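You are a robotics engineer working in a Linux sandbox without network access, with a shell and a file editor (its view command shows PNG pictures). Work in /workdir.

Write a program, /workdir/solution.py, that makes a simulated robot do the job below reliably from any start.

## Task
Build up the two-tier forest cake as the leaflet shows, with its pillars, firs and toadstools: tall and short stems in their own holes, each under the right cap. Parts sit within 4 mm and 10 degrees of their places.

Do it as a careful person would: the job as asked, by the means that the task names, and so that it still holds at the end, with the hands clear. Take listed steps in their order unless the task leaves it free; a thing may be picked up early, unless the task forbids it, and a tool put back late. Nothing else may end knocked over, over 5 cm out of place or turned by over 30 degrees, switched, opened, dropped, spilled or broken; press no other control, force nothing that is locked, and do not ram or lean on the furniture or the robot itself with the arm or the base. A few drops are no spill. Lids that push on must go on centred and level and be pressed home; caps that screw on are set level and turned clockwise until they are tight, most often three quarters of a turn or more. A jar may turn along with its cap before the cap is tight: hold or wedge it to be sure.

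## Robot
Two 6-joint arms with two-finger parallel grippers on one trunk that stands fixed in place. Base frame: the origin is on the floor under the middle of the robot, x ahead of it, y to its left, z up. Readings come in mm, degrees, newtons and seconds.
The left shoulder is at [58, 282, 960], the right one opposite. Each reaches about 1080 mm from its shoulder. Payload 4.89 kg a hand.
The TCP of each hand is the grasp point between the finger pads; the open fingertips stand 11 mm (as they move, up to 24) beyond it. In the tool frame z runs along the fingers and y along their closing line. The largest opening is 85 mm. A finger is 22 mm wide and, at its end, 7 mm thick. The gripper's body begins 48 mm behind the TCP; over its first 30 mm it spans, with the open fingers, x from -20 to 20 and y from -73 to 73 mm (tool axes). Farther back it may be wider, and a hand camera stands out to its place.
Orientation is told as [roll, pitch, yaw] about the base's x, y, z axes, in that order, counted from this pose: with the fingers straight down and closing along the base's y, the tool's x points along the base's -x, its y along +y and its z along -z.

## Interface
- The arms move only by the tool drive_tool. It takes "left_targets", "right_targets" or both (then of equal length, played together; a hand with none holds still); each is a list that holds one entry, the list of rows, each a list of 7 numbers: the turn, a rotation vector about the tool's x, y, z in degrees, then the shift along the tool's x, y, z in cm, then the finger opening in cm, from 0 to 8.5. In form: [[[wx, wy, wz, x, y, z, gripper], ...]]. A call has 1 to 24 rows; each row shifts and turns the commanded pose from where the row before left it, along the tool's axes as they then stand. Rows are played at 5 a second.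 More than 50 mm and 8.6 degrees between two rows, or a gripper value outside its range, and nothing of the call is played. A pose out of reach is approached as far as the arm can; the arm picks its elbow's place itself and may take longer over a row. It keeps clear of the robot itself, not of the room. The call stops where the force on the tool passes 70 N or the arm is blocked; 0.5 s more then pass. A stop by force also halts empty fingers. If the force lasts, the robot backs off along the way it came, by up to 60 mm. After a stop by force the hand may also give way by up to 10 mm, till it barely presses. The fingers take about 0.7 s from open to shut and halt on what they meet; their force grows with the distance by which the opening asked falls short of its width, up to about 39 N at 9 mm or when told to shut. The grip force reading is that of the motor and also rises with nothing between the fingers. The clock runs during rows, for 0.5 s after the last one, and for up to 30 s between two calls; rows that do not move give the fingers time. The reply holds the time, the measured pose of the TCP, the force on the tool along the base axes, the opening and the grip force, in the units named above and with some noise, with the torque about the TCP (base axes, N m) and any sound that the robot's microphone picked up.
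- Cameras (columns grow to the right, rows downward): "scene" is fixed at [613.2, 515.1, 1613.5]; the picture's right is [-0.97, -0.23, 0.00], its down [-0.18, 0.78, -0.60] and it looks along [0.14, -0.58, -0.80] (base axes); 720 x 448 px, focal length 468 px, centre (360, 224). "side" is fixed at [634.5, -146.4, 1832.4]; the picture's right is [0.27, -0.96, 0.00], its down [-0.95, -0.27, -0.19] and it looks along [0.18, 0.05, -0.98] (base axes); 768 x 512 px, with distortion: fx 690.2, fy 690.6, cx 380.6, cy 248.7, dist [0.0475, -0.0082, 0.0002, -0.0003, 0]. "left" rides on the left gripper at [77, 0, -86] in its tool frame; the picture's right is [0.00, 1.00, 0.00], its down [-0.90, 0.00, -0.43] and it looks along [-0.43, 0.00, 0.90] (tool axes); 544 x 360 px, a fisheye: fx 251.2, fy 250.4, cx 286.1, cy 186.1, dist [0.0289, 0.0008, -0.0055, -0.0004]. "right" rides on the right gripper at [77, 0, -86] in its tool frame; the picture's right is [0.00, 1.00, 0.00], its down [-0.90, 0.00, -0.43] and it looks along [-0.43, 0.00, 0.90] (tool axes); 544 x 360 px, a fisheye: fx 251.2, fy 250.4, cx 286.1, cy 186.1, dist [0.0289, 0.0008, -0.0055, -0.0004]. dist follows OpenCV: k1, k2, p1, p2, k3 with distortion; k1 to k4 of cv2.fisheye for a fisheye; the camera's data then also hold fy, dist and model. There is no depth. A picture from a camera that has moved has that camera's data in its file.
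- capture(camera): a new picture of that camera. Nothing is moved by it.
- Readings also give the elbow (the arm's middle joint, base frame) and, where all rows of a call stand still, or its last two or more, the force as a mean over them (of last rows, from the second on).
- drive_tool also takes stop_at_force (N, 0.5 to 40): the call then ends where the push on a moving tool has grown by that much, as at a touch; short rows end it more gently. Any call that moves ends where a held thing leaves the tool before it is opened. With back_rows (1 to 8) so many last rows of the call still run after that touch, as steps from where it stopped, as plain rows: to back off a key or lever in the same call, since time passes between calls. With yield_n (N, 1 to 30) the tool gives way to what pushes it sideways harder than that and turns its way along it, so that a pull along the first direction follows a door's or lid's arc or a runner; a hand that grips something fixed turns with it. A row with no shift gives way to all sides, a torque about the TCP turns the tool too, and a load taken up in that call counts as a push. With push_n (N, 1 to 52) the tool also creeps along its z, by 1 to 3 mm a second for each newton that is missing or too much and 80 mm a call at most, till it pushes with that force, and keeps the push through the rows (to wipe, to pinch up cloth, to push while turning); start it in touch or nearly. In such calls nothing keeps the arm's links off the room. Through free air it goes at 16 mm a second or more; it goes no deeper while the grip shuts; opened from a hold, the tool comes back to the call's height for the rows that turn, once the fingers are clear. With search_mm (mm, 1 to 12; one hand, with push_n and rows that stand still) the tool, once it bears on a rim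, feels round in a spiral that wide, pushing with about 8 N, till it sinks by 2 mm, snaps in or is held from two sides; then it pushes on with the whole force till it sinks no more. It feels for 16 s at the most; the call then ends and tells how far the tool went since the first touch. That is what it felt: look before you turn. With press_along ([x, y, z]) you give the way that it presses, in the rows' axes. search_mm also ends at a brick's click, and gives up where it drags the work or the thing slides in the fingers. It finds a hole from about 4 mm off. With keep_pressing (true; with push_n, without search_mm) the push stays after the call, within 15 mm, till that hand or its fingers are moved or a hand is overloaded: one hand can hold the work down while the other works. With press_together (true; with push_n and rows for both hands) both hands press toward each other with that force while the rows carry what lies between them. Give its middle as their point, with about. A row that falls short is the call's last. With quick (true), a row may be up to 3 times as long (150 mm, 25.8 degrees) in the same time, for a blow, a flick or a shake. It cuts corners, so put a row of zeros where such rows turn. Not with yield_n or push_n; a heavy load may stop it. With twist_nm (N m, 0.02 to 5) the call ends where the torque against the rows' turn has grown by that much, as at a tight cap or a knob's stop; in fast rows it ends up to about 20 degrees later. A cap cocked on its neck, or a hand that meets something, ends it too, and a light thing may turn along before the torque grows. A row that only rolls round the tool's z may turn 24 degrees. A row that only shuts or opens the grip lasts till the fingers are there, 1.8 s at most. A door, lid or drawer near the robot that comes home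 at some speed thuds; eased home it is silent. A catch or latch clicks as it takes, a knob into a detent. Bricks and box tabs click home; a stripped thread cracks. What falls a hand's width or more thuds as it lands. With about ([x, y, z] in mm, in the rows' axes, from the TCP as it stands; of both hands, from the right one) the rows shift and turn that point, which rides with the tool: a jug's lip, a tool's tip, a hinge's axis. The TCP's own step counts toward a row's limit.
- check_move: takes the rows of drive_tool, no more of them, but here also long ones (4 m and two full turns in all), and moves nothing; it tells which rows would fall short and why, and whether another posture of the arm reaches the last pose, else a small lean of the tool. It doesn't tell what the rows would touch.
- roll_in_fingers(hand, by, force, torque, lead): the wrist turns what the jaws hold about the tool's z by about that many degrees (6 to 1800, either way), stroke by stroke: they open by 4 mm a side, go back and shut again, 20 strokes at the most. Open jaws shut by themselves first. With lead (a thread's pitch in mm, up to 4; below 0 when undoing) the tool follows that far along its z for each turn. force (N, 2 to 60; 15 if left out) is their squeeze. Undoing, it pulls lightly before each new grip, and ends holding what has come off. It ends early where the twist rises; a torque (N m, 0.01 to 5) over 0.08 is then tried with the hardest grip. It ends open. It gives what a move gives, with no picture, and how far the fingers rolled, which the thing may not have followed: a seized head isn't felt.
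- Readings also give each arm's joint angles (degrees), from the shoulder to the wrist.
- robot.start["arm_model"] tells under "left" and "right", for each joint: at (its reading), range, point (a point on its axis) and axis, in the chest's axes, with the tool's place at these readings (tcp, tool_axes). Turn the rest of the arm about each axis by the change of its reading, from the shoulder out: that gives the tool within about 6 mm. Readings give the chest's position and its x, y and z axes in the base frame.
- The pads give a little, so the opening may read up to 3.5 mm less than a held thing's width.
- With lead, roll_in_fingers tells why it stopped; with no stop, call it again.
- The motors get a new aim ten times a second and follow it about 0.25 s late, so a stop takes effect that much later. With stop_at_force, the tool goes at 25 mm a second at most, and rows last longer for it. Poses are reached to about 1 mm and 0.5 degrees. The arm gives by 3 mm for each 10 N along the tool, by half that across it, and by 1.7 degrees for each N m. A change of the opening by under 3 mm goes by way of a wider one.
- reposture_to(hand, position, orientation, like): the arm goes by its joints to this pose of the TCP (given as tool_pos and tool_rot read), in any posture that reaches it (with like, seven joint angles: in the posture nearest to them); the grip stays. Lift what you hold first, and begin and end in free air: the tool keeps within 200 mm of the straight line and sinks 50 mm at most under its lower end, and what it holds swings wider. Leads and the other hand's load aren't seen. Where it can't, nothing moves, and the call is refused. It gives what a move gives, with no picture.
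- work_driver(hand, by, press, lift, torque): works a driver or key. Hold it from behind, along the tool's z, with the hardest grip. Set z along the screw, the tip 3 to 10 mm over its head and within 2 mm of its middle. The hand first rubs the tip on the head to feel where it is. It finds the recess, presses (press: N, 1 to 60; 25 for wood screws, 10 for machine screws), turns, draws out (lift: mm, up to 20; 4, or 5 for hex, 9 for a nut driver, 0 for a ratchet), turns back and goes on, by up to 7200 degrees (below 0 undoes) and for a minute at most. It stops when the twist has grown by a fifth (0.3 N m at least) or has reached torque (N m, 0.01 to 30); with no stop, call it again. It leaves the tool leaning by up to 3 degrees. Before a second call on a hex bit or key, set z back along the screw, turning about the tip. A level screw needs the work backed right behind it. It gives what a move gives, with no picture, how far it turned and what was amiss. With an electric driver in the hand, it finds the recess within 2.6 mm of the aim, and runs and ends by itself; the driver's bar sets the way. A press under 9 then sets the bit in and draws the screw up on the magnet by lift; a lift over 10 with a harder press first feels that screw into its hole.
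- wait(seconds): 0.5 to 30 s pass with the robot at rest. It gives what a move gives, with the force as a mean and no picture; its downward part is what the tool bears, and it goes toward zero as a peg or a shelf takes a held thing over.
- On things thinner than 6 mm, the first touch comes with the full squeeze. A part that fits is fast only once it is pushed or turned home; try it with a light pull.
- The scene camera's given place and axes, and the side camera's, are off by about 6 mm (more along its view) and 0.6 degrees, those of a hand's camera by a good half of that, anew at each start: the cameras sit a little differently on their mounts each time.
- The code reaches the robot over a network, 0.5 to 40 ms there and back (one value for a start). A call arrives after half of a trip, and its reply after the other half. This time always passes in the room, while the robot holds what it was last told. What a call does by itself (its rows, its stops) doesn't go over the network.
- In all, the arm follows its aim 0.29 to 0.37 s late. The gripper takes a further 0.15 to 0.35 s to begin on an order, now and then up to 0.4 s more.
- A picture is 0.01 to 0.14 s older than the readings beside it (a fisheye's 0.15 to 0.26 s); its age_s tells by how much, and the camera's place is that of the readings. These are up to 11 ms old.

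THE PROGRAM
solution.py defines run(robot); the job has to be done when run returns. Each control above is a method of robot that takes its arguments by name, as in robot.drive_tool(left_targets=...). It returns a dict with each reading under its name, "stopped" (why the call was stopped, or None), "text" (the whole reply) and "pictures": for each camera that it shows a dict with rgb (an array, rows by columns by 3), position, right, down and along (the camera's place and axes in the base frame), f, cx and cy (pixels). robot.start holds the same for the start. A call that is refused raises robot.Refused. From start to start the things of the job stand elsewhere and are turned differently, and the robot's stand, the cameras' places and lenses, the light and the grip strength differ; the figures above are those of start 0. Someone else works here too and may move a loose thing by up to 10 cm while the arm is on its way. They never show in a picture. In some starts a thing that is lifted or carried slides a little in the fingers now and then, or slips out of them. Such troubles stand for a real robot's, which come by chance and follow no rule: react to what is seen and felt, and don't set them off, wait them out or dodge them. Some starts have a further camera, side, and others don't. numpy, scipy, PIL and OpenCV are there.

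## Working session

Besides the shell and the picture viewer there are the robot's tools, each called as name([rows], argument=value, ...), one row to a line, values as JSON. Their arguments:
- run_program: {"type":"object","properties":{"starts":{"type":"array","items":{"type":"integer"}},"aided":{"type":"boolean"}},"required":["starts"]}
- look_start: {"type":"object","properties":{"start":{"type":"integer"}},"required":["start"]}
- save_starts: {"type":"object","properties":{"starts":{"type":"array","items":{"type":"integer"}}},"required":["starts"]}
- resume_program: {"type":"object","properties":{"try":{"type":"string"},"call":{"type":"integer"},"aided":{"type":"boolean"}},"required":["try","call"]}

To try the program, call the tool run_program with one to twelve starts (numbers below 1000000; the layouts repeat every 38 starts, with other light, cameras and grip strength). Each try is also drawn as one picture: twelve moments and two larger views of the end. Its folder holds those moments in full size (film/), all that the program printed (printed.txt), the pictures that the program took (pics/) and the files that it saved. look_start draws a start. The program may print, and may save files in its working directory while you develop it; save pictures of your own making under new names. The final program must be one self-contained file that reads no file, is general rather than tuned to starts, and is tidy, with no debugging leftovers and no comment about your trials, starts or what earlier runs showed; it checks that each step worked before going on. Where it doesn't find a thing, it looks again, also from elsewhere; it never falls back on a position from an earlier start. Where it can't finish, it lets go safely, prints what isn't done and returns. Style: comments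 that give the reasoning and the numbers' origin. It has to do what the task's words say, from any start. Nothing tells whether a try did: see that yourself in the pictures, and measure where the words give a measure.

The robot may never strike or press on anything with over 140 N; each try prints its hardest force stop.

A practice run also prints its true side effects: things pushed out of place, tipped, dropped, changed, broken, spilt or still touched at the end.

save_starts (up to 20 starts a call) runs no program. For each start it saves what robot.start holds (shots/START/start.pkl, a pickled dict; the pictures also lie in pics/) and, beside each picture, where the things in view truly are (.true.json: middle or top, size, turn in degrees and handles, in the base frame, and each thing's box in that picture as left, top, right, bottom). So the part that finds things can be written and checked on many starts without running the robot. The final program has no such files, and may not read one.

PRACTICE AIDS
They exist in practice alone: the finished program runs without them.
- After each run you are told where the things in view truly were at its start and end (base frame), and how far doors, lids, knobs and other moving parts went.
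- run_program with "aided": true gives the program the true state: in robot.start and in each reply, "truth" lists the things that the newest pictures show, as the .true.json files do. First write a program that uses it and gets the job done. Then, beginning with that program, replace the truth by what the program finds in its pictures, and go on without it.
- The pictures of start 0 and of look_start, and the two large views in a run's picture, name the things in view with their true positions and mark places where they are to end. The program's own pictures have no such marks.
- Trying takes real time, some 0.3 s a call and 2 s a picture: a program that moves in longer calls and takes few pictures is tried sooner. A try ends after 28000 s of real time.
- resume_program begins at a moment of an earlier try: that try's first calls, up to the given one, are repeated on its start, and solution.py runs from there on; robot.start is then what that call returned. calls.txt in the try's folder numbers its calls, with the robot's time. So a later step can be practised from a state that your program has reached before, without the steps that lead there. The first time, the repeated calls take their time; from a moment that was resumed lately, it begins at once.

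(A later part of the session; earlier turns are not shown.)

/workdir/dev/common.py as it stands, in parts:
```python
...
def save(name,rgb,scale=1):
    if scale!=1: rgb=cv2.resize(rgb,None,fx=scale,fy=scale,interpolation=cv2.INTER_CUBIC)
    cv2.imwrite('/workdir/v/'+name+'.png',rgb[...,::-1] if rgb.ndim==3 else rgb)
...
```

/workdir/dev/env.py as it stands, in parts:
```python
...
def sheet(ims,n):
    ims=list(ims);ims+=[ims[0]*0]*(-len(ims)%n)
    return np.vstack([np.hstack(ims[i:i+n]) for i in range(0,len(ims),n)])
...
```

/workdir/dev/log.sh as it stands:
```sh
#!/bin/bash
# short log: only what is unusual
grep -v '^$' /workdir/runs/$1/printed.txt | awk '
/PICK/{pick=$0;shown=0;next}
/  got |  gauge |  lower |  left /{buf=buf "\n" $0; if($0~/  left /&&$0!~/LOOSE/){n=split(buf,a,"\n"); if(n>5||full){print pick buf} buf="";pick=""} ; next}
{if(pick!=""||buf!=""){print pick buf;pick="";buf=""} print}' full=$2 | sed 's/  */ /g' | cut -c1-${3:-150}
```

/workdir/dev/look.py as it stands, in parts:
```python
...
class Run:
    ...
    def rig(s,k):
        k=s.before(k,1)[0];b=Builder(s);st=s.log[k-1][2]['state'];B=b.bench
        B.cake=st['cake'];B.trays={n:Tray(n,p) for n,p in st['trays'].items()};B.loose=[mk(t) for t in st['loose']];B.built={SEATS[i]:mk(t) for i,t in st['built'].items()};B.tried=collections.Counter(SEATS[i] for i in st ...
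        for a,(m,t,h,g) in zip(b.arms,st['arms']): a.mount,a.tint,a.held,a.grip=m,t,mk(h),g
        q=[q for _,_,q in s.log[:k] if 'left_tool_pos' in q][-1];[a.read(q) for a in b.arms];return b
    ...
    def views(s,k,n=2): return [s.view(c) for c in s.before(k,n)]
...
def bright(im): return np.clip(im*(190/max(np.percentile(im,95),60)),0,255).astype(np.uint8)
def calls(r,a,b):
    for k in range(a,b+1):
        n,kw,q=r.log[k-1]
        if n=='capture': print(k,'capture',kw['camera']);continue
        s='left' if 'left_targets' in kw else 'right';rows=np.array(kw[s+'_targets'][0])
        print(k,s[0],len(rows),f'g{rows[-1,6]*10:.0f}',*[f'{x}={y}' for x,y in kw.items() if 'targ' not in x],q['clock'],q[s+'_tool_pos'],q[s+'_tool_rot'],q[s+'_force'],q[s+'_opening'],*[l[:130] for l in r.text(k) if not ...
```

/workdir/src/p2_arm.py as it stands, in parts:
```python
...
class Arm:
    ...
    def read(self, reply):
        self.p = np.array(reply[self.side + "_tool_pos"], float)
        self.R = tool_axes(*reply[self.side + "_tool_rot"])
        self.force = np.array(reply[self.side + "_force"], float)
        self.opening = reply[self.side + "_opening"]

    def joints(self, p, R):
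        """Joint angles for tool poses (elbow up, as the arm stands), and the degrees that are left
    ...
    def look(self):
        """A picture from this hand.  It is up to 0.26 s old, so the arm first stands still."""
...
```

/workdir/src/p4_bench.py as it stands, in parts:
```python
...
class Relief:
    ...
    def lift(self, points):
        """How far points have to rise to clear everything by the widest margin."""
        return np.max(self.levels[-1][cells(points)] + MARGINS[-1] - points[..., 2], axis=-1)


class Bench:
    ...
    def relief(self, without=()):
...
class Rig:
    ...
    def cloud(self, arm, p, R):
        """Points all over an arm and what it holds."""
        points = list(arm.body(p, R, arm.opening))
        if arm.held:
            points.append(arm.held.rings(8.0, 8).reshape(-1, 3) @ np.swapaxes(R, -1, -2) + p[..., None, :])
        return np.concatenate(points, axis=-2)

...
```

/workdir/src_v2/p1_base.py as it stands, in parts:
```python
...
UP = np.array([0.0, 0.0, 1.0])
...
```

```bash
cd /workdir; cat dev/rec.py; cat dev/look.py; dev/log.sh 014_start39 0 200
```

```text
# ---- development only -------------------------------------------------------------------------
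import pickle as _pickle, traceback as _tb, time as _time
np.set_printoptions(precision=1,suppress=True,linewidth=200)
class Recorder:
    def __init__(s,robot):
        s._r=robot;s.start=robot.start;s.Refused=robot.Refused;s.log=[];s.clock=0
        _pickle.dump(robot.start,open('start.pk','wb'))
    def __getattr__(s,name):
        f=getattr(s._r,name)
        def call(**kw):
            r=f(**kw)
            q=dict(r);q['pictures']={c:{k:v for k,v in p.items() if k!='rgb'} for c,p in r.get('pictures',{}).items()}
            if name=='capture' and _B[0]: q['state']=_snap(_B[0])
            s.log.append((name,kw,q));s.clock=r.get('clock',s.clock)
            if r.get('stopped') and 'stop_at_force' not in kw or 'search_mm' in kw or 'sound' in r['text'].lower(): say('  !',[l[:110] for l in r['text'].split('\n') if not l.startswith(('left_','right_','chest','clock','truth','left joints','right joints'))][:3])
            return r
        return call
_R=[None];_B=[None]
def _pt(p): return p and (p.kind,p.foot,p.axis,getattr(p,'spoke',None),p.score)
def _snap(b):
    B=b.bench
    return dict(cake=B.cake,trays={k:t.pose for k,t in B.trays.items()},loose=[_pt(p) for p in B.loose],built={SEATS.index(s):_pt(p) for s,p in B.built.items()},
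        tried=[SEATS.index(s) for s in B.tried.elements()],arms=[(a.mount,a.tint,_pt(a.held),a.grip) for a in b.arms])
def say(*a): print(f'[{len(_R[0].log):4d} {_R[0].clock:5.0f}]',*a)
def _wrap(cls,name,before=None,after=None):
    f=getattr(cls,name)
    def g(self,*a,**k):
        c=before(self,*a,**k) if before else None
        r=f(self,*a,**k)
        if after: after(self,r,c,*a,**k)
        return r
    setattr(cls,name,g)
def _d(p): return f'{p.kind} {p.foot.round().astype(int)} lean {p.lean:.0f} sc {p.score:.2f}'
def _g(g): q=g.held.at(g.height);return f"tilt {np.degrees(np.arctan2(g.held.axis[0],-g.held.axis[2])):.0f}@{g.height:.0f} ({q[0]:.0f},{fingertip(g.width)-q[2]:.0f})"+(f" SKEW {g.skew} open {g.opening:.0f}" if g.skew else "")
_wrap(Builder,'take_stock',None,lambda s,r,c,*a,**k:say('stock cake',s.bench.cake,'built',len(s.bench.built),'loose',len(s.bench.loose),'missing',dict(s.bench.missing()),*[(p.kind,round(float(p.score),2)) for p in s.bench.parts() if 0<p.score<.3]))
_wrap(Builder,'grasp',lambda s,p,pl:say('PICK',_d(p),pl.arm.side[0],_g(pl.grip),f'cost {pl.cost:.0f}'),lambda s,r,c,p,pl:say(f'  got d {pl.arm.origin.middle-p.middle} sc {pl.arm.origin.score:.2f} open {pl.arm.opening}'))
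_wrap(Builder,'gauge',lambda s,arm,v:arm.held,lambda s,r,c,arm,v:say(f'  gauge d {arm.held.foot-c.foot} ang {angle_between(arm.held.axis,c.axis):.1f} sc {v[0].load.score:.2f} sight {v[0].load.sight:.1f} eye {(v[0].eye-v[0].load.foot).round().astype(int)}'))
_wrap(Builder,'locate_cake',lambda s,v:s.bench.cake,lambda s,r,c,v:say(f'  cake d {s.bench.cake-c} holes {r}') if norm(s.bench.cake-c)>1.2 else None)
_wrap(Builder,'lower',None,lambda s,r,c,arm,goal,depth,o:say(f'  lower {"in" if r else "MISS"} {o} short {(arm.load().foot-goal.foot)[2]:.1f} off {(arm.load().foot-goal.foot)[:2]} force {arm.force}'))
_wrap(Builder,'let_go',None,lambda s,r,c,arm,goal:say('  left',*[(f'd {p.middle-goal.middle} lean {p.lean:.1f} sc {p.score:.2f}','LOOSE'*(p in s.bench.loose)) for p in s.bench.parts() if p.kind==goal.kind and norm(p.middle-goal.middle)<25][0]))
for _n in ('put_down','plan_detour','empty','draw_nearer','regain_cake','search','inspect'): _wrap(Builder,_n,lambda s,*a,_n=_n:say(_n.upper()))
_wrap(Builder,'__init__',None,lambda s,r,c,robot:_B.__setitem__(0,s))
_run=run
def run(robot):
    r=_R[0]=Recorder(robot)
    try: _run(r)
    except Exception: _tb.print_exc(file=__import__('sys').stdout)
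    finally:
        _pickle.dump(r.log,open('log.pk','wb'));print('calls',len(r.log),'pics',sum(n=='capture' for n,_,_ in r.log),'cpu',round(_time.process_time()));print('\n'*2500)
exec(open('/workdir/dev/data.py').read())
def mk(t):
    if t is None: return None
    p=Part(*t[:3]) if t[3] is None else Tier(*t[1:4]);p.score=t[4];return p
class Run:
    def __init__(s,d):
        s.d='/workdir/runs/'+d;s.start=pickle.load(open(s.d+'/start.pk','rb'));s.log=pickle.load(open(s.d+'/log.pk','rb'));s.Refused=Exception
        s.caps=[k for k,(n,_,_) in enumerate(s.log,1) if n=='capture']
        fs=sorted((f for f in glob.glob(s.d+'/pics/*.png') if '/000_' not in f),key=lambda f:int(os.path.basename(f).split('_')[0]));s.files=dict(zip(s.caps,fs))
    def before(s,k,n=2): return [c for c in s.caps if c<=k][-n:]
    def rig(s,k):
        k=s.before(k,1)[0];b=Builder(s);st=s.log[k-1][2]['state'];B=b.bench
        B.cake=st['cake'];B.trays={n:Tray(n,p) for n,p in st['trays'].items()};B.loose=[mk(t) for t in st['loose']];B.built={SEATS[i]:mk(t) for i,t in st['built'].items()};B.tried=collections.Counter(SEATS[i] for i in st['tried']);B.surveyed=True
        for a,(m,t,h,g) in zip(b.arms,st['arms']): a.mount,a.tint,a.held,a.grip=m,t,mk(h),g
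        q=[q for _,_,q in s.log[:k] if 'left_tool_pos' in q][-1];[a.read(q) for a in b.arms];return b
    def view(s,k,like=None):
        b=s.rig(k);n,kw,q=s.log[k-1];i=int(kw['camera']=='right');a=b.arms[i];c=(like or b).arms[i]
        v=View(dict(q['pictures'][a.side],rgb=cv2.imread(s.files[k])[...,::-1].copy()),c.mount,c.tint);v.hide_hand(a);v.side=a.side;v.k=k
        v.hands=[(hand_boxes(x.opening)[:9 if x is a else None],x.p,x.R) for x in b.arms];return v
    def views(s,k,n=2): return [s.view(c) for c in s.before(k,n)]
    def truth(s,k): return s.log[s.before(k,1)[0]-1][2].get('truth',[])
    def text(s,k): return [l for l in s.log[k-1][2]['text'].split('\n') if not l.startswith(('chest','truth'))]
def bright(im): return np.clip(im*(190/max(np.percentile(im,95),60)),0,255).astype(np.uint8)
def calls(r,a,b):
    for k in range(a,b+1):
        n,kw,q=r.log[k-1]
        if n=='capture': print(k,'capture',kw['camera']);continue
        s='left' if 'left_targets' in kw else 'right';rows=np.array(kw[s+'_targets'][0])
        print(k,s[0],len(rows),f'g{rows[-1,6]*10:.0f}',*[f'{x}={y}' for x,y in kw.items() if 'targ' not in x],q['clock'],q[s+'_tool_pos'],q[s+'_tool_rot'],q[s+'_force'],q[s+'_opening'],*[l[:130] for l in r.text(k) if not l.startswith(('left_','right_','left joints','right joints','clock'))])
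[ 60 80] stock cake [813.2 15.2 269.9] built 0 loose 20 missing {}
[ 578 722] PICK fir [878 241 756] lean 0 sc 0.46 l tilt 20@28 (0,11) cost 6
[ 594 752] got d [ 0.3 -0.5 0. ] sc 0.00 open 28.2
[ 606 769] gauge d [-0.5 0.3 -1.3] ang 1.1 sc 0.42 sight 0.9 eye [-245 1 117]
[ 606 769] cake d [ 0.9 -0.9 -0.2] holes 3
[ 658 839] PICK fir [898 287 756] lean 0 sc 0.46 l tilt -20@28 (0,11) cost 10
[ 672 860] got d [-0.2 -0.1 0. ] sc 0.00 open 28.2
Trouble: the right arm did not get to its goal: it fell short
[ 682 883] EMPTY
[ 690 930] PUT_DOWN
[ 710 953] PICK fir [786 281 756] lean 0 sc 0.57 l tilt -30@28 (0,11) cost 12
[ 698 940] gauge d [-0.8 -0.5 0.1] ang 0.6 sc 0.56 sight 0.8 eye [-264 1 73]
[ 704 947] lower in (0, 0) short -0.1 off [ 0.2 -0.5] force [1.7 0.9 1.4]
[ 710 953] left d [-0.1 -0.8 -0. ] lean 0.0 sc 0.57 LOOSE
[ 711 957] ! ['stops so far: 1, the hardest at 93 N', 'stopped in row 9 (left hand): the force on the tool passed its limit at 93 N (the readings are from after the ']
Trouble: the right arm did not get to its goal: stopped in row 9 (left hand): the force on the tool passed its limit at 93 N (the readings are from after the stop) (hand on the other arm); the command
[ 713 959] ! ['stops so far: 2, the hardest at 100 N', 'stopped in row 4 (left hand): the force on the tool passed its limit at 100 N (the readings are from after the']
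Trouble: the right arm did not get to its goal: stopped in row 4 (left hand): the force on the tool passed its limit at 100 N (the readings are from after the stop) (hand on the other arm); the comman
Trouble: the right arm did not get to its goal: it fell short
Trouble: a move was refused: row 1 steps farther than a row can; nothing moved
[ 759 1024] PLAN_DETOUR
[ 766 1033] PICK fir [963 415 760] lean 101 sc 0.52 l tilt 90@28 (6,5) cost 38
[ 781 1058] got d [-0.7 -0.4 0.7] sc 0.00 open 28.6
[ 782 1059] PUT_DOWN
Trouble: there is no room for the hand at the fir's place
[ 785 1062] EMPTY
[ 792 1072] PUT_DOWN

[ 801 1085] left d [4. 0.4 0.2] lean 101.4 sc 0.62 LOOSE
[ 801 1085] PLAN_DETOUR
[ 808 1092] PICK fir [786 383 761] lean 101 sc 0.62 l tilt 70@28 (0,11) cost 24
[ 823 1115] got d [-0.4 0.2 0.4] sc 0.00 open 28.3
[ 824 1116] PUT_DOWN
[ 846 1142] PICK fir [786 281 756] lean 0 sc 0.58 r tilt -30@28 (0,11) cost 14
[ 833 1128] gauge d [ 1.3 0.5 -0.9] ang 1.5 sc 0.53 sight 1.5 eye [-125 -125 128]
[ 840 1136] lower in (0, 0) short 0.3 off [0.2 0.1] force [-0.4 -0.8 -0.4]
[ 846 1142] left d [ 0.5 0.1 -0. ] lean 0.0 sc 0.58 LOOSE
[ 863 1167] got d [-0.4 -0.3 0. ] sc 0.00 open 28.4
[ 873 1181] gauge d [-0.7 0.1 -0.1] ang 0.7 sc 0.51 sight 1.0 eye [-207 122 116]
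[ 879 1188] lower in (0, 0) short 0.7 off [ 0.4 -0.8] force [-0.3 -0.2 -0.2]
[ 885 1194] left d [-0.2 -0.1 0. ] lean 0.1 sc 0.44 
[ 885 1194] INSPECT
[ 899 1212] stock cake [813.4 15.4 269.8] built 18 loose 2 missing {}
[ 899 1212] PICK tier [ 971 -254 740] lean 0 sc 0.62 r tilt -20@80 (0,11) cost 7
[ 913 1232] got d [-0.2 -0.2 -0. ] sc 0.00 open 15.9
[ 921 1244] gauge d [-0.2 -0.1 -0.1] ang 0.3 sc 0.54 sight 1.8 eye [ 60 203 -52]
[ 928 1259] gauge d [-1. -0. 0.6] ang 0.5 sc 0.45 sight 1.8 eye [-53 209 -1]
[ 934 1268] lower in (0, 0) short 0.9 off [0.5 0.8] force [-0.4 -0.2 -1.8]
[ 940 1273] left d [ 0.6 0.5 -0. ] lean 0.1 sc 0.57 
[ 977 1316] INSPECT
[ 991 1339] stock cake [813.4 15.4 269.8] built 20 loose 0 missing {}
The cake is built.
calls 993 pics 177 cpu 170
```

```bash
cd /workdir; dev/log.sh 014_start73 0 200; echo ------; dev/log.sh 014_start79 0 200
```

```text
[ 60 79] stock cake [ 843.6 -108.5 270.2] built 0 loose 19 missing {'fir': 1}
[ 60 79] SEARCH
[ 102 164] stock cake [ 843.9 -108.8 270.2] built 0 loose 20 missing {}
[ 399 566] PLAN_DETOUR
[ 483 680] PICK yellow [ 662 -491 742] lean 6 sc 0.70 r tilt 0@8 (-4,7) cost 9
[ 499 702] got d [-0.2 0.6 1. ] sc 0.00 open 30.5
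[ 508 715] gauge d [-2.2 0.2 -2. ] ang 25.0 sc 0.69 sight 1.1 eye [-87 143 44]
[ 518 734] gauge d [ 0.2 0.2 -0.6] ang 0.3 sc 0.65 sight 1.2 eye [-100 174 96]
[ 524 740] lower in (0, 0) short 1.0 off [-0. -0.4] force [-0.3 0.2 0. ]
[ 530 745] left d [-0.4 -0.8 -0. ] lean 0.7 sc 0.78 
[ 742 1035] PLAN_DETOUR
[ 749 1045] PICK fir [751 80 753] lean 86 sc 0.36 l tilt 90@58 (-6,5) cost 34
[ 764 1077] got d [-0.5 -0.1 -0.1] sc 0.00 open 17.7
[ 765 1078] PUT_DOWN

[ 772 1092] gauge d [-0.2 0.4 1.2] ang 0.9 sc 0.64 sight 0.3 eye [ -3 -105 145]
[ 778 1099] lower in (0, 0) short -0.6 off [0.2 0.2] force [ 0.6 -0.5 1.9]
Trouble: the fir is not seen where it was put
Trouble: the left arm finds no way to [ 480. 520. 1050.]
Trouble: the left arm finds no way to [ 480. 520. 1050.]
Trouble: the left arm finds no way to [ 480. 520. 1050.]
Trouble: the left arm finds no way to [ 480. 520. 1050.]
Trouble: the left arm finds no way to [ 480. 520. 1050.]
Trouble: the left arm finds no way to [ 480. 520. 1050.]
Trouble: the left arm finds no way to [ 480. 520. 1050.]
Trouble: the left arm finds no way to [ 480. 520. 1050.]
Trouble: the left arm finds no way to [ 480. 520. 1050.]
Trouble: the left arm finds no way to [ 480. 520. 1050.]
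Trouble: the left arm finds no way to [ 480. 520. 1050.]
Trouble: the left arm finds no way to [ 480. 520. 1050.]
Trouble: the left arm finds no way to [ 480. 520. 1050.]
Trouble: the left arm finds no way to [ 480. 520. 1050.]
Stopped: too many tries have come to nothing
Trouble: the left arm finds no way to [ 480. 520. 1050.]
Not built in: fir, tier, red
calls 784 pics 147 cpu 788
------
[ 60 79] stock cake [ 865.6 -147.7 267.2] built 0 loose 20 missing {}
[ 239 318] PICK short [808 144 756] lean 0 sc 0.48 l tilt -10@26 (0,11) cost 8
[ 255 338] got d [ 0.2 0.5 -0. ] sc 0.00 open 15.2
[ 266 354] gauge d [ 1. 0.1 -1.3] ang 0.4 sc 0.51 sight 1.1 eye [ 0 -201 90]
[ 266 354] cake d [-1.4 0.5 -0.6] holes 9
[ 278 366] PICK short [793 52 740] lean 0 sc 0.40 r tilt -10@26 (0,11) cost 6
[ 293 390] got d [-0.3 -0.7 0. ] sc 0.00 open 15.6
[ 302 403] gauge d [ 0.3 0.1 -0.9] ang 0.9 sc 0.43 sight 0.8 eye [-110 115 78]
[ 302 403] cake d [-0.2 -1.6 -0.1] holes 5
[ 314 414] PICK tall [845 204 756] lean 0 sc 0.54 l tilt -20@36 (0,11) cost 6
[ 328 436] got d [ 0.6 0.8 -0. ] sc 0.00 open 16.3
[ 338 447] gauge d [ 0.3 -0.3 -0.8] ang 0.6 sc 0.46 sight 0.9 eye [ -48 -193 91]
[ 338 447] cake d [0.1 1.6 0.2] holes 4
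[ 350 458] PLAN_DETOUR
[ 358 467] PICK tall [875 74 750] lean 93 sc 0.42 r tilt -80@36 (0,4) SKEW -15 open 37 cost 34
[ 370 494] got d [ 0.9 -1.4 -0.4] sc 0.00 open 16.3
[ 371 495] PUT_DOWN
Trouble: the tall is not seen where it was put
[ 383 513] SEARCH
[ 392 527] stock cake [ 865.4 -146.7 267.3] built 8 loose 11 missing {'tall': 1}
[ 434 592] cake d [ 0.4 -1.1 0.1] holes 8
[ 434 592] stock cake [ 865.8 -147.9 267.4] built 8 loose 11 missing {'tall': 1}
[ 443 612] stock cake [ 865.8 -147.9 267.4] built 8 loose 11 missing {'tall': 1}
[ 486 668] stock cake [ 865.6 -148. 267.4] built 8 loose 11 missing {'tall': 1}
[ 495 690] stock cake [ 865.6 -148. 267.4] built 8 loose 12 missing {} ('tall', 0.27)
[ 495 690] PICK tall [ 628 -534 750] lean 93 sc 0.27 r tilt -50@36 (-6,5) cost 17
Trouble: a tall is no longer where it was
[ 506 706] SEARCH
[ 515 719] stock cake [ 865.6 -148. 267.4] built 8 loose 11 missing {'tall': 1}
[ 557 784] stock cake [ 865.9 -147.9 267.4] built 8 loose 12 missing {} ('tall', 0.26)
[ 557 784] PLAN_DETOUR
Stopped: no grip has room for a tall
Not built in: tall, brown, yellow, brown, red, yellow, fir, fir, fir, fir, tier, red
calls 565 pics 134 cpu 76
```

```bash
cd /workdir; cat > dev/t4.py <<'E'
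exec(open('/workdir/dev/look.py').read())
r=Run('014_start39')
calls(r,672,722)
E
python3 dev/t4.py 2>&1 | cut -c1-330; cat dev/data.py
```

```text
672 l 4 g0 860.2 [893.7, 287.8, 795.8] [0.0, -20.3, -15.0] [0.9, 0.1, -0.6] 28.2
673 l 2 g0 861.2 [895.1, 288.5, 816.6] [0.0, -20.3, -15.0] [0.3, 0.5, -0.5] 28.2
674 l 1 g0 862.1 [894.3, 289.2, 825.5] [0.0, -20.3, -15.0] [0.7, -1.3, 0.0] 28.2
675 l 16 g0 866.0 [733.2, -87.9, 874.4] [0.3, -19.9, 37.1] [-0.4, -0.6, 0.3] 28.2
676 l 2 g0 867.0 [729.6, -87.6, 812.0] [-0.2, -20.3, 38.0] [0.5, 0.0, -1.4] 28.2
677 r 1 g38 871.1 [642.7, 110.7, 865.8] [-56.2, 9.9, 105.6] [-0.2, -0.2, 0.0] 38.2
678 r 24 g38 871.9 [660.4, 87.1, 874.7] [-54.6, 8.6, 103.1] [0.2, -0.5, 1.0] 38.2 right hand out of reach, approached as far as the arm can: row 1 (row 1: the arm would meet the other arm; short by 4.0 mm and 0.0
679 r 1 g38 872.8 [660.6, 87.0, 874.5] [-54.6, 8.6, 103.1] [0.0, -0.5, -0.6] 38.2 right hand out of reach, approached as far as the arm can: row 1 (row 1: the arm would meet the other arm; short by 19.0 mm and 0.
680 r 7 g38 881.8 [571.2, 51.5, 861.5] [-48.2, 53.0, 124.6] [0.2, -0.7, 0.3] 38.2
681 r 1 g38 882.6 [571.4, 51.6, 861.6] [-48.2, 52.9, 124.4] [-0.6, 0.2, -0.4] 38.2
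682 capture right
683 l 2 g0 883.8 [729.6, -87.5, 811.8] [-0.1, -20.3, 38.0] [-0.8, -0.3, -0.7] 28.2
684 r 24 g38 889.8 [672.3, 247.6, 878.6] [43.7, -55.2, -48.6] [0.4, 0.1, -0.2] 38.2
685 r 14 g38 893.3 [687.4, 331.1, 873.7] [58.9, 34.4, -106.6] [0.1, 0.4, -0.6] 38.2
686 r 1 g38 894.1 [687.6, 330.9, 873.5] [59.0, 34.3, -106.5] [-0.1, 0.2, -0.6] 38.2
687 capture right
688 r 20 g38 928.8 [512.5, -85.8, 892.6] [-59.7, -56.1, 33.5] [0.2, 0.3, -0.2] 38.2
689 r 1 g38 929.6 [512.7, -85.6, 892.6] [-59.7, -56.1, 33.2] [0.0, -0.1, 0.4] 38.2
690 capture right
691 l 2 g0 930.9 [728.6, -87.5, 867.3] [-0.1, -20.2, 38.0] [0.1, -0.2, -0.5] 28.2
692 l 15 g0 934.6 [782.5, 276.1, 824.8] [0.0, -20.7, 59.9] [0.5, 0.9, -0.1] 28.2
693 l 1 g0 935.4 [781.8, 277.9, 821.7] [-0.2, -20.0, 60.0] [-0.4, -0.5, 0.4] 28.2
694 r 12 g38 938.6 [625.6, 281.1, 900.8] [-0.8, -73.4, 0.7] [-1.0, -0.3, -1.1] 38.2
695 r 1 g38 939.5 [625.8, 280.9, 900.9] [-0.7, -73.6, 0.7] [0.3, -0.3, 0.5] 38.2
696 capture right
697 l 1 g0 940.4 [781.7, 278.1, 821.6] [-0.2, -20.0, 60.0] [-0.5, -0.4, 0.2] 28.2
698 capture left
699 l 1 g0 942.4 [783.6, 277.6, 821.7] [0.0, -20.7, 59.9] [-0.3, 0.5, -0.2] 28.2
700 l 1 g0 943.2 [783.5, 277.5, 811.4] [0.5, -21.0, 59.8] [-0.4, 0.7, -0.1] 28.2
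701 l 1 g0 944.1 [782.8, 277.1, 810.0] [0.0, -20.7, 59.9] [-0.7, 0.3, 0.0] 28.2
702 l 1 g0 944.9 [782.8, 277.0, 810.0] [0.0, -20.7, 59.9] [-0.4, -0.1, -0.8] 28.2
703 l 1 g0 945.8 [781.4, 277.4, 810.2] [0.0, -20.7, 59.9] [0.4, -0.2, 0.4] 28.2
704 l 2 g0 stop_at_force=4.0 947.3 [782.8, 276.7, 795.5] [-0.1, -20.9, 60.0] [1.7, 0.9, 1.4] 28.2 stopped in row 2 (left hand): the force on the tool changed by as much as was asked; the commanded pose now lies on the row's line
705 l 4 g36 949.2 [781.9, 276.5, 795.6] [0.1, -20.4, 59.9] [0.1, -0.1, -0.2] 36.4
706 l 6 g36 951.0 [781.7, 277.0, 872.9] [0.1, -20.4, 59.9] [-0.4, 0.1, 0.1] 36.4
707 l 1 g36 951.8 [781.9, 276.9, 872.7] [0.1, -20.4, 59.9] [-0.1, 0.1, 0.5] 36.4
708 capture left
709 r 1 g38 952.7 [625.8, 280.8, 900.9] [-0.7, -73.6, 0.7] [0.0, -0.2, -0.7] 38.2
710 capture right
711 r 24 g38 957.0 [762.8, 115.9, 924.3] [-32.0, -55.1, 27.8] [-9.2, 18.0, -3.1] 54.9 stops so far: 1, the hardest at 93 N stopped in row 9 (left hand): the force on the tool passed its limit at 93 N (the readings are from after the stop) (hand on the o
712 r 1 g38 957.8 [762.3, 117.6, 936.1] [-32.7, -54.2, 28.8] [-8.6, 22.8, -17.4] 47.8 stops so far: 1, the hardest at 93 N
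713 r 24 g38 959.2 [775.8, 85.2, 942.0] [-35.1, -49.3, 30.8] [-9.4, 16.3, -2.8] 56.3 stops so far: 2, the hardest at 100 N stopped in row 4 (left hand): the force on the tool passed its limit at 100 N (the readings are from after the stop) (hand on the 
714 r 1 g38 960.3 [776.1, 83.7, 954.0] [-36.0, -48.3, 31.7] [-4.8, 15.8, -18.2] 50.5 stops so far: 2, the hardest at 100 N
715 r 23 g38 965.7 [478.3, -523.9, 1039.4] [1.7, -0.4, -0.3] [0.6, 0.1, -0.2] 38.2 stops so far: 2, the hardest at 100 N
716 r 1 g38 966.5 [478.9, -524.3, 1058.0] [1.6, -0.2, -0.3] [-0.4, 0.6, 0.8] 38.2 stops so far: 2, the hardest at 100 N
717 l 1 g36 967.5 [794.7, 230.5, 906.1] [1.1, -21.3, 71.2] [0.5, -1.2, -0.8] 36.4 stops so far: 2, the hardest at 100 N
718 l 6 g36 969.4 [796.3, 54.2, 979.1] [-13.0, 9.7, 56.6] [-0.5, 0.3, 0.6] 36.4 stops so far: 2, the hardest at 100 N
719 l 1 g36 970.2 [796.4, 54.4, 979.4] [-13.2, 9.8, 56.6] [-0.5, 0.4, 0.5] 36.4 stops so far: 2, the hardest at 100 N
720 capture left
721 l 9 g36 974.8 [747.8, 306.1, 892.5] [-28.1, -30.1, 33.7] [-1.5, 0.3, -0.5] 36.4 stops so far: 2, the hardest at 100 N
722 l 1 g36 975.6 [748.0, 305.8, 892.3] [-28.1, -30.0, 33.7] [0.6, -0.1, 0.1] 36.4 stops so far: 2, the hardest at 100 N
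exec(open('/workdir/dev/env.py').read())
NAMES={'cake pillar':'pillar','small cake tier':'tier','tall toadstool stem':'tall','short toadstool stem':'short','red toadstool cap':'red','yellow toadstool cap':'yellow','brown toadstool cap':'brown'}
RUNS=sorted(os.path.basename(d) for d in glob.glob('/workdir/runs/00[89]_*'))
def dataset(d):
    r,rig,vs=all_views(d);s=int(d.split('start')[1]);T=truth(s)
    c=[t for t in T if t['name']=='forest cake'][0]
    shots=[(a,v) for a,v,_ in vs]
    rig.bench.cake,_=calibrate(np.array([*c['centre'][:2],c['yaw']]),shots[2:6]+shots[11:15])
    for a,v in shots: v.remount(a.mount)
    return rig,shots,[t for t in T if t['name'] in NAMES]
def crop(v,P,half=45,scale=3,draw=()):
    c=v.project(P);M=np.array([[scale,0,(half-c[0])*scale],[0,scale,(half-c[1])*scale]])
    im=cv2.warpAffine(v.picture['rgb'],M,(2*half*scale,)*2,flags=cv2.INTER_CUBIC)
    for px,col in draw:
        for u in px: 
            u=(M@[*u,1]).round().astype(int)
            if 0<=u[0]<len(im) and 0<=u[1]<len(im): cv2.circle(im,tuple(map(int,u)),0 if scale<4 else 1,col,-1)
    return im
def board_tint(views,B):
    L=[]
    for v in views:
        pts=np.array([*B.cake[:2],BOARD_TOP])+heading(np.arange(0,360,3))*140;px=v.project(pts);L+=list(v.sample(v.log,px)[v.shows(px)&~B.hidden(v.eye,pts)])
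    return np.median(L,axis=0)-[-.3,-.05,-.37]
def full(d):
    rig,shots,T=dataset(d)
    for a in rig.arms:
        vs=[v for b,v in shots if b is a];t=board_tint(vs,rig.bench)
        for v in vs: v.tint=t
    return rig,[v for _,v in shots],T
def nearest(P,T):
    c=[(norm(P.middle-t['centre']),k) for k,t in enumerate(T) if NAMES[t['name']]==P.kind]
    return T[min(c)[1]] if c else None
def overlay(P,v,B,half=32,scale=4,others=()):
    dr=[]
    for Q,col in ((P,(0,255,255)),)+tuple((o,(255,0,255)) for o in others):
        pts,_=Q.edges(v.eye);ok=~B.hidden(v.eye,pts,[P,Q])&~v.behind_hands(pts);dr.append((v.project(pts[ok]),col))
    im=crop(v,P.middle,half,scale);im=np.clip(im*(170/max(np.percentile(im,90),60)),0,255).astype(np.uint8);c=v.project(P.middle)
    for px,col in dr:
        for u in ((px-c+half)*scale).round().astype(int):
            if 0<=u.min() and u.max()<len(im)-1: im[u[1]:u[1]+1,u[0]:u[0]+2]=col
    return im
```

View /workdir/runs/014_start39/film.png

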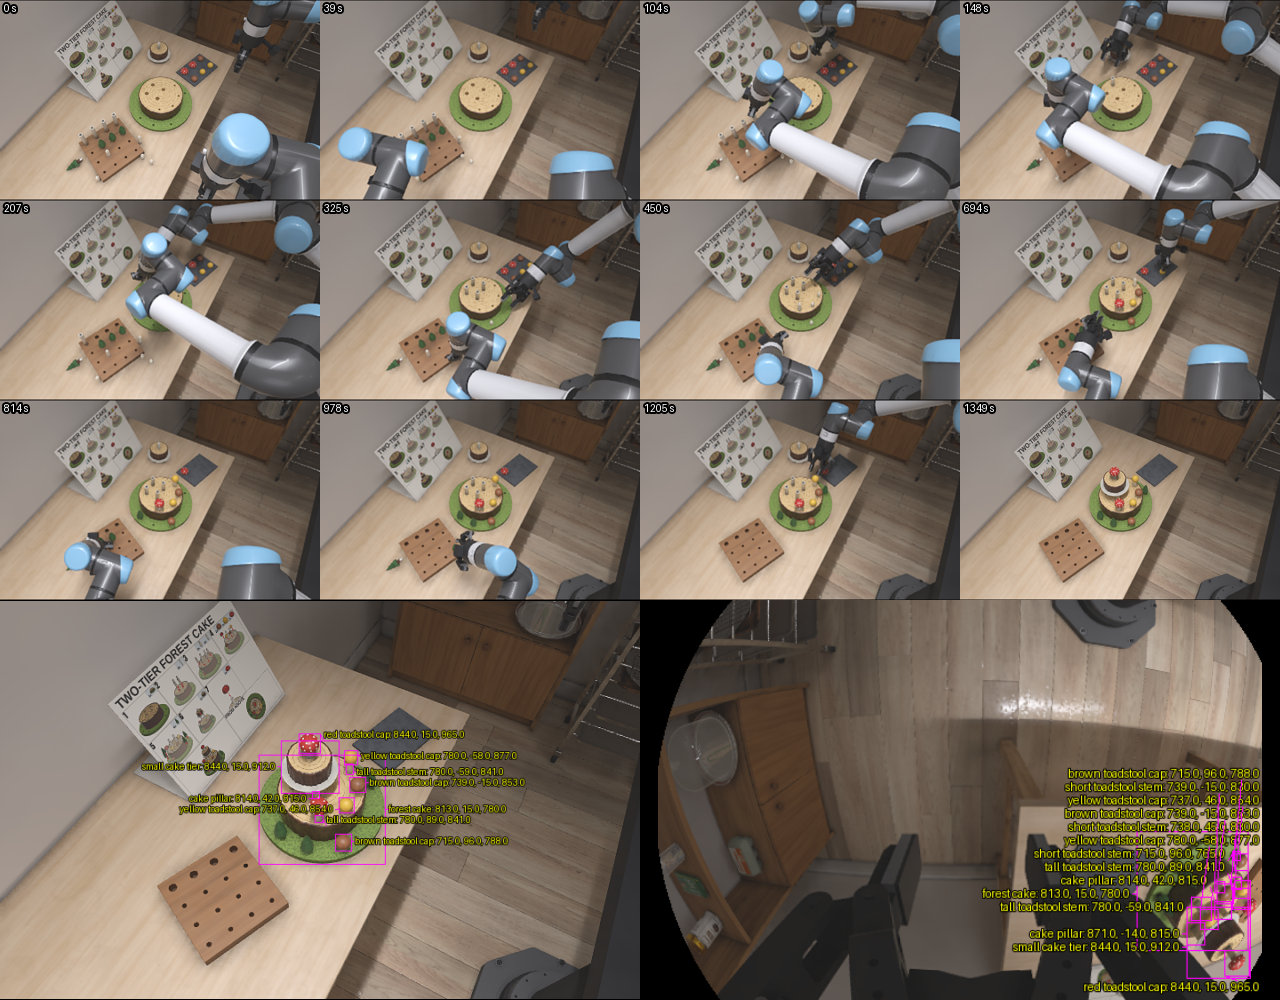

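```bash
cd /workdir; cat > dev/t4.py <<'E'
exec(open('/workdir/dev/look.py').read())
r=Run('014_start73')
calls(r,760,784)
b=r.rig(784);a=b.arms[0];print(a.joints(a.p,a.R),a.limits, a.upper,a.fore,a.wrist,a.hand,a.offset)
B=b.bench;print(B.cake,{k:t.pose for k,t in B.trays.items()},[(p.kind,p.foot) for p in B.loose])
rel=B.relief();print(rel.lift(b.cloud(a,a.p,a.R)))
for dz in range(0,300,30): print(dz,a.joints(a.p+dz*UP,a.R))
vs=r.views(784,2)+r.views(772,2)
save('a',sheet([bright(v.picture['rgb']) for v in vs],2))
E
python3 dev/t4.py 2>&1 | cut -c1-260; cat dev/env.py
```

```text
760 l 1 g27 1072.4 [740.4, 17.2, 774.6] [-20.3, 3.4, 85.8] [0.1, 0.4, 0.0] 26.9
761 l 1 g27 1073.3 [740.5, 17.2, 773.5] [-19.6, 3.2, 85.9] [0.0, -0.2, -0.2] 26.9
762 l 1 g27 1074.2 [740.7, 17.1, 774.7] [-20.3, 3.4, 85.8] [-0.5, -0.2, -0.3] 26.9
763 l 1 g27 1075.1 [739.5, 16.6, 773.5] [-20.1, 3.0, 85.9] [0.3, 0.0, -0.4] 26.9
764 l 4 g0 1077.0 [739.9, 16.5, 775.2] [-20.3, 3.1, 85.9] [0.5, -0.4, 1.9] 17.7
765 l 1 g0 1077.8 [739.0, 17.0, 781.2] [-20.0, 3.0, 85.9] [0.3, 1.2, 0.1] 17.7
766 l 2 g0 1079.0 [738.5, 16.6, 835.8] [-20.0, 3.0, 85.9] [-0.6, -0.4, 0.0] 17.7
767 l 24 g0 1084.5 [661.2, 142.1, 850.2] [69.9, 69.0, -12.3] [0.4, -0.6, 0.3] 17.7
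768 l 3 g0 1085.8 [671.4, 140.7, 852.0] [-1.9, 89.8, -91.8] [-0.2, -0.1, -0.5] 17.7
769 l 1 g0 1086.7 [669.8, 140.0, 847.2] [7.1, 89.8, -82.8] [-0.7, 0.2, -1.2] 17.7
770 r 10 g37 1090.3 [480.1, -518.9, 1047.6] [-0.3, -0.2, -0.1] [-0.1, 0.2, 0.2] 37.2
771 l 1 g0 1092.0 [669.7, 140.1, 847.2] [10.0, 89.8, -79.9] [0.9, -0.1, -0.8] 17.7
772 capture left
773 l 1 g0 1093.5 [671.5, 137.8, 847.3] [-56.0, 88.8, -145.9] [0.6, -0.4, 0.2] 17.7
774 l 1 g0 1094.4 [671.2, 139.3, 836.0] [-92.7, 89.3, 177.4] [1.1, -0.1, 0.2] 17.7
775 l 1 g0 1095.3 [671.6, 138.4, 836.2] [-80.1, 88.8, -170.0] [0.1, 0.5, -0.4] 17.7
776 l 1 g0 1096.2 [671.5, 138.4, 836.2] [-56.4, 88.8, -146.3] [0.5, 0.8, -0.1] 17.7
777 l 1 g0 1097.1 [671.0, 139.4, 836.4] [-88.0, 89.4, -177.9] [-0.1, -0.3, 1.1] 17.7
778 l 2 g0 stop_at_force=4.0 1098.7 [671.0, 138.6, 820.6] [-95.4, 89.4, 174.7] [0.6, -0.5, 1.9] 17.7 stopped in row 2 (left hand): the force on the tool changed by as much as was asked; the commanded pose now lies on the row's line
779 l 4 g26 1100.6 [670.9, 139.7, 820.6] [-95.1, 89.4, 174.9] [0.2, -0.5, 0.8] 25.8
780 l 3 g26 1101.9 [670.4, 138.2, 856.6] [-90.4, 89.4, 179.7] [0.5, -0.3, -0.1] 25.8
781 l 1 g26 1102.8 [670.4, 138.3, 856.4] [-94.7, 89.4, 175.3] [-0.5, 0.0, -0.6] 25.8
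782 capture left
783 r 1 g37 1103.7 [480.4, -518.8, 1047.4] [-0.3, 0.0, -0.1] [0.6, 0.3, -0.5] 37.2
784 capture right
(array([ 31.03,  77.09,  27.49, 374.5 , 148.87,  -0.52]), np.float64(-101.4954307754665)) [[-170.  170.]
 [ -95.  112.]
 [   2.  164.]
 [ -66.  273.]
 [-170.  170.]
 [-175.  175.]] 425.04272162496983 392.01471814351873 100.00219999999999 242.03315000000003 133.99555999999998
[ 843.67 -109.08  270.09] {'rack': array([743.7 , 187.38,  93.02]), 'slate': array([ 705.  , -378.9 ,   94.33])} [('tier', array([ 877.27, -345.88,  740.04])), ('red', array([ 739.65, -376.07,  748.05]))]
-43.10595336996346
0 (array([ 31.03,  77.09,  27.49, 374.5 , 148.87,  -0.52]), np.float64(-101.4954307754665))
30 (array([ 31.03,  75.05,  27.24, 372.2 , 148.87,  -0.52]), np.float64(-99.19939291534536))
60 (array([ 31.03,  73.34,  26.3 , 369.55, 148.87,  -0.52]), np.float64(-96.547847010069))
90 (array([ 31.03,  72.01,  24.59, 366.51, 148.87,  -0.52]), np.float64(-93.50859409258021))
120 (array([ 31.03,  71.15,  21.95, 363.  , 148.87,  -0.52]), np.float64(-90.00068067666979))
150 (array([ 31.03,  70.94,  17.98, 358.83, 148.87,  -0.52]), np.float64(-85.82791719514529))
180 (array([ 31.03,  72.  ,  11.43, 353.34, 148.87,  -0.52]), np.float64(-80.33649410431883))
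210 (array([ 31.03,  75.44,   0.  , 345.34, 148.87,  -0.52]), np.float64(-72.34339055551817))
240 (array([ 31.03,  73.43,   0.  , 343.33, 148.87,  -0.52]), np.float64(-70.33394263170766))
270 (array([ 31.03,  71.46,   0.  , 341.37, 148.87,  -0.52]), np.float64(-68.36556706788684))
"""exec's the source parts into one namespace, for offline work."""
import sys,os,time;sys.path.insert(0,'/workdir/dev')
from common import load,save,pickle,glob,truth,json
for _f in sorted(glob.glob('/workdir/src/p[0-9]*.py')): exec(compile(open(_f).read(),_f,'exec'))
np.set_printoptions(precision=2,suppress=True,linewidth=200)
class Rb:
    def __init__(s,n): s.start=load(n)
def read_run(d):
    """start, and the log with pictures put back."""
    d=d if d.startswith('/') else '/workdir/runs/'+d
    st=pickle.load(open(d+'/start.pk','rb'));log=pickle.load(open(d+'/log.pk','rb'))
    fs=iter(sorted((f for f in glob.glob(d+'/pics/*.png') if '/000_' not in f),key=lambda f:int(os.path.basename(f).split('_')[0])))
    for n,kw,r in log:
        for c,p in r['pictures'].items():
            f=next(fs);assert f.endswith(c+'.png');p['rgb']=cv2.imread(f)[...,::-1].copy()
    return st,log
class Replay:
    class Refused(Exception): pass
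    def __init__(s,d): s.start,s.log=read_run(d);s.k=0
    def __getattr__(s,name):
        def call(**kw):
            n,k,r=s.log[s.k];s.k+=1;assert n==name,(s.k,n,name);return r
        return call
def all_views(d):
    """A rig and (arm, view, call) for every capture of a run."""
    r=Replay(d);rig=Rig(r);out=[]
    for k,(n,kw,q) in enumerate(r.log,1):
        if 'left_tool_pos' in q: [a.read(q) for a in rig.arms]
        if n=='capture':
            a=rig.arms[kw['camera']=='right'];v=View(q['pictures'][a.side]);v.hide_hand(a)
            v.hands=[(hand_boxes(b.opening)[:9 if b is a else None],b.p,b.R) for b in rig.arms];out.append((a,v,k))
    return r,rig,out
def sheet(ims,n):
    ims=list(ims);ims+=[ims[0]*0]*(-len(ims)%n)
    return np.vstack([np.hstack(ims[i:i+n]) for i in range(0,len(ims),n)])
if os.path.exists('/workdir/v/a.png'): os.remove('/workdir/v/a.png')
```

View /workdir/runs/014_start73/film.png

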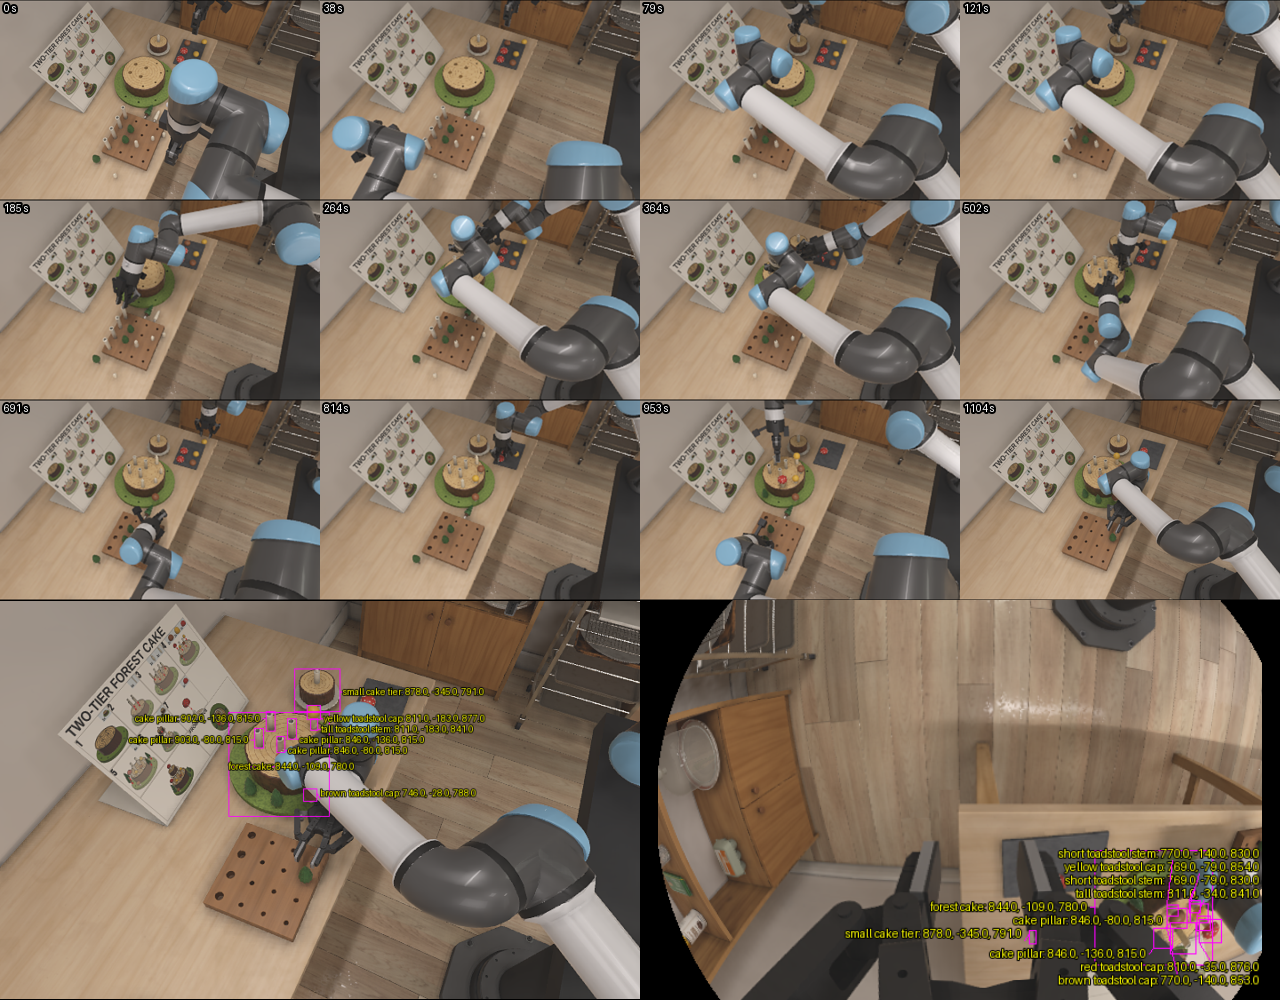

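View /workdir/v/a.png

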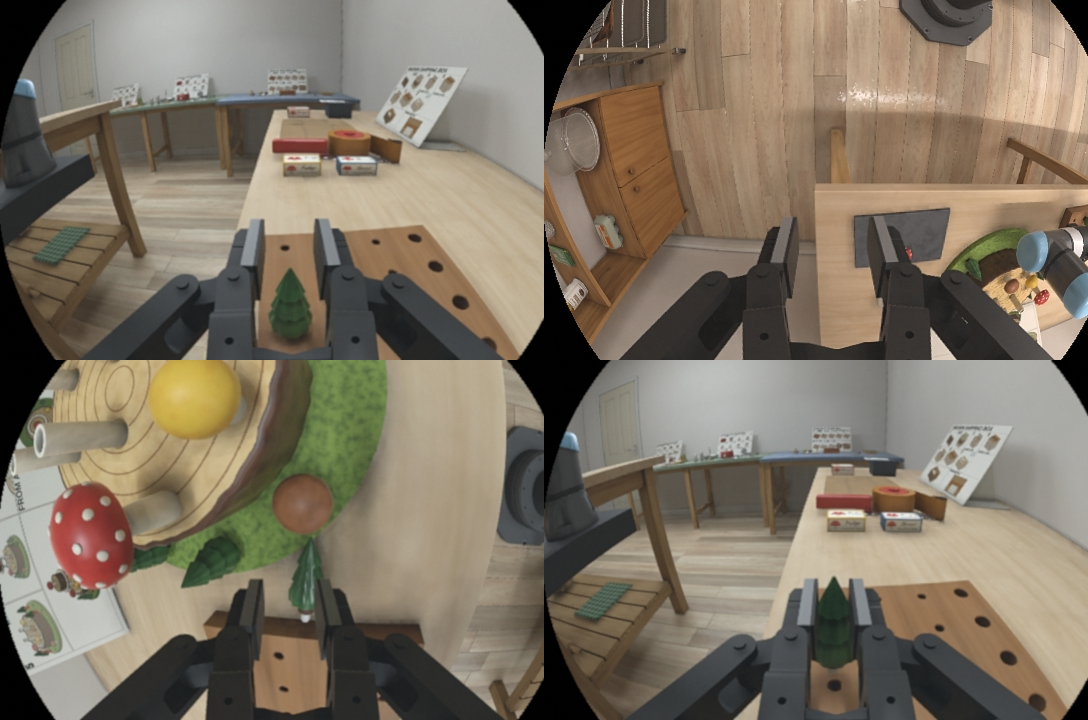

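```bash
cd /workdir; cat dev/mc.py; echo -----; cat dev/smoke.py; echo ----; cat dev/sub.py; cat dev/build.sh
```

```text
exec(open('/workdir/dev/t5.py').read().split('for d in sys')[0])
def scene(s,kind,rng):
    """Layout s at the stage at which a kind is due, with one such part lying at random near the rack."""
    rig=Rig(Rb(s));B=rig.bench;T=truth(s);c=[t for t in T if t['name']=='forest cake'][0]
    B.cake=np.array([*c['centre'][:2],c['yaw']]);B.surveyed=True
    P=np.array([t['centre'][:2] for t in T if t['name']=='cake pillar']);m=P.mean(0);w=unit(P[P[:,1].argmax()]-P[P[:,1].argmin()]);yaw=bearing(w)-90
    B.trays['rack']=Tray('rack',[*(m-75*heading(yaw)[:2]),yaw]);pose=B.trays['rack'].pose
    n={'short':4,'tall':7,'fir':14}[kind]
    for seat in SEATS[:n]: B.built[seat]=Part(seat.kind,on_table(B.cake,seat.foot))
    B.loose=[Part('fir',on_table(pose,[25,y,756])) for y in (-75,-25,25,75)][:3 if kind=='fir' else 4]
    if kind=='fir': B.loose=[]
    while True:
        home=on_table(pose,[{'fir':25,'tall':-25,'short':-75}[kind],rng.choice([-75,-25,25,75]),740]);q=home+rng.uniform(60,140)*heading(rng.uniform(0,360))
        p=lying(kind,q,heading(rng.uniform(0,360)),B);R=p.rings().reshape(-1,3)
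        if np.all(B.floor((R[:,None]+5*heading(np.arange(0,360,90))).reshape(-1,3))==TABLE): break
    B.loose.append(p);return rig,p
def take(rig,p,limit=120):
    B=rig.bench;rel=B.relief([p]);best=limit
    for g in grips(p.kind):
        if g.cost>best or best<40: break
        best=min([best]+[g.cost+rate_poses(a,g,p,AZIMUTHS,B,rel)[0].min() for a in rig.arms])
    return best<limit
if __name__=='__main__':
  rng=np.random.default_rng(0)
  for kind in ('short','tall','fir'):
    C=collections.Counter()
    for s in range(38):
      for _ in range(2):
        rig,p=scene(s,kind,rng);B=rig.bench
        if take(rig,p): C['ok']+=1;continue
        keep=B.loose;B.loose=[p];alone=take(rig,p);B.loose=keep[:-1]
        turned=next((a for a in (20,-20,40,-40) if take(rig,lying(kind,p.middle,heading(bearing(p.axis)+a),B))),None)
        C[('alone' if alone else '')+('turned' if turned else '') or 'none']+=1;print(s,kind,p.middle.round(),round(bearing(p.axis)),alone,turned)
    print(kind,dict(C))
-----
exec(open('/workdir/dev/t5.py').read().split('for d in sys')[0]);exec(open('/workdir/dev/fake.py').read())
class F2(Fake):
    def capture(s,camera):
        p,R=s.pose[camera];pic=dict(s.start['pictures'][camera]);A=R@CAMERA_AXES
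        pic.update(position=p+R@CAMERA,right=A[:,0],down=A[:,1],along=A[:,2]);s.pics=getattr(s,'pics',0)+1
        return dict(s.state,stopped=None,text='',pictures={camera:pic})
    def drive_tool(s,**kw):
        r=Fake.drive_tool(s,**kw)
        for a in('left','right'):
            if r[a+'_opening']==0: r[a+'_opening']=s.width
        return r
_fit=fit
def fit(thing,views,bench,ways):
    m=Match(thing,views,bench,[thing]);t=thing.moved(np.eye(3),np.zeros(3));t.score=.5;t.sight=m.sight;return t
def confirm(part,views,bench,known=False):
    t=fit(part,views,bench,None);return t
_M=Match
class Match(_M):
    def __init__(s,*a): _M.__init__(s,*a);s.score=.5
def relocate(pose,holes,views,bench): return pose,3
for d in sys.argv[1:]:
    rig=detect(d);f=F2(int(d.split('start')[1]));b=Builder(f);b.bench=rig.bench
    for a in b.arms: a.tint=np.array([5.,5,5])
    b.survey=b.check_cake=lambda:None
    pk=b.grasp
    def grasp(part,plan): f.width=plan.grip.width;print(part.kind,plan.arm.side[0],desc(plan.grip),round(plan.cost),end=' | ');return pk(part,plan)
    b.grasp=grasp;b.regain_cake=lambda s:print('REGAIN')
    def sight_holes(view,pose,holes,search):
        P=[(m,on_table(pose,m)) for m,_ in holes];P=[(m,q) for m,q in P if all(norm((p.foot-q)[:2])>9 for p in b.bench.loose) and q[0]<pose[0]+50];print('VACANT',len(P));return [m for m,_ in P],[q for _,q in P]
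    colour_map=lambda v,n,p:np.ones(len(p))
    b.build();print(f.n,f.rows,f.pics)
----
def sub(f,a,b):
    f='/workdir/src/'+f+'.py' if '/' not in f else f
    s=open(f).read();assert s.count(a)==1,(f,a,s.count(a));open(f,'w').write(s.replace(a,b))
def between(f,a,b,new):
    f='/workdir/src/'+f+'.py' if '/' not in f else f
    s=open(f).read();assert s.count(a)==1,(f,a,s.count(a));i=s.index(a);j=s.index(b,i) if b else len(s);open(f,'w').write(s[:i]+new+s[j:])
#!/bin/bash
# build.sh [extra files...] : concatenates the source parts
cd /workdir
python3 - "$@" <<'P'
import sys,glob
parts=[open(f).read().strip('\n') for f in sorted(glob.glob('src/p[0-9]*.py'))+sys.argv[1:]]
open('solution.py','w').write('\n\n\n'.join(parts)+'\n')
P
python3 -c "import ast;ast.parse(open('solution.py').read())" && wc -l solution.py
```

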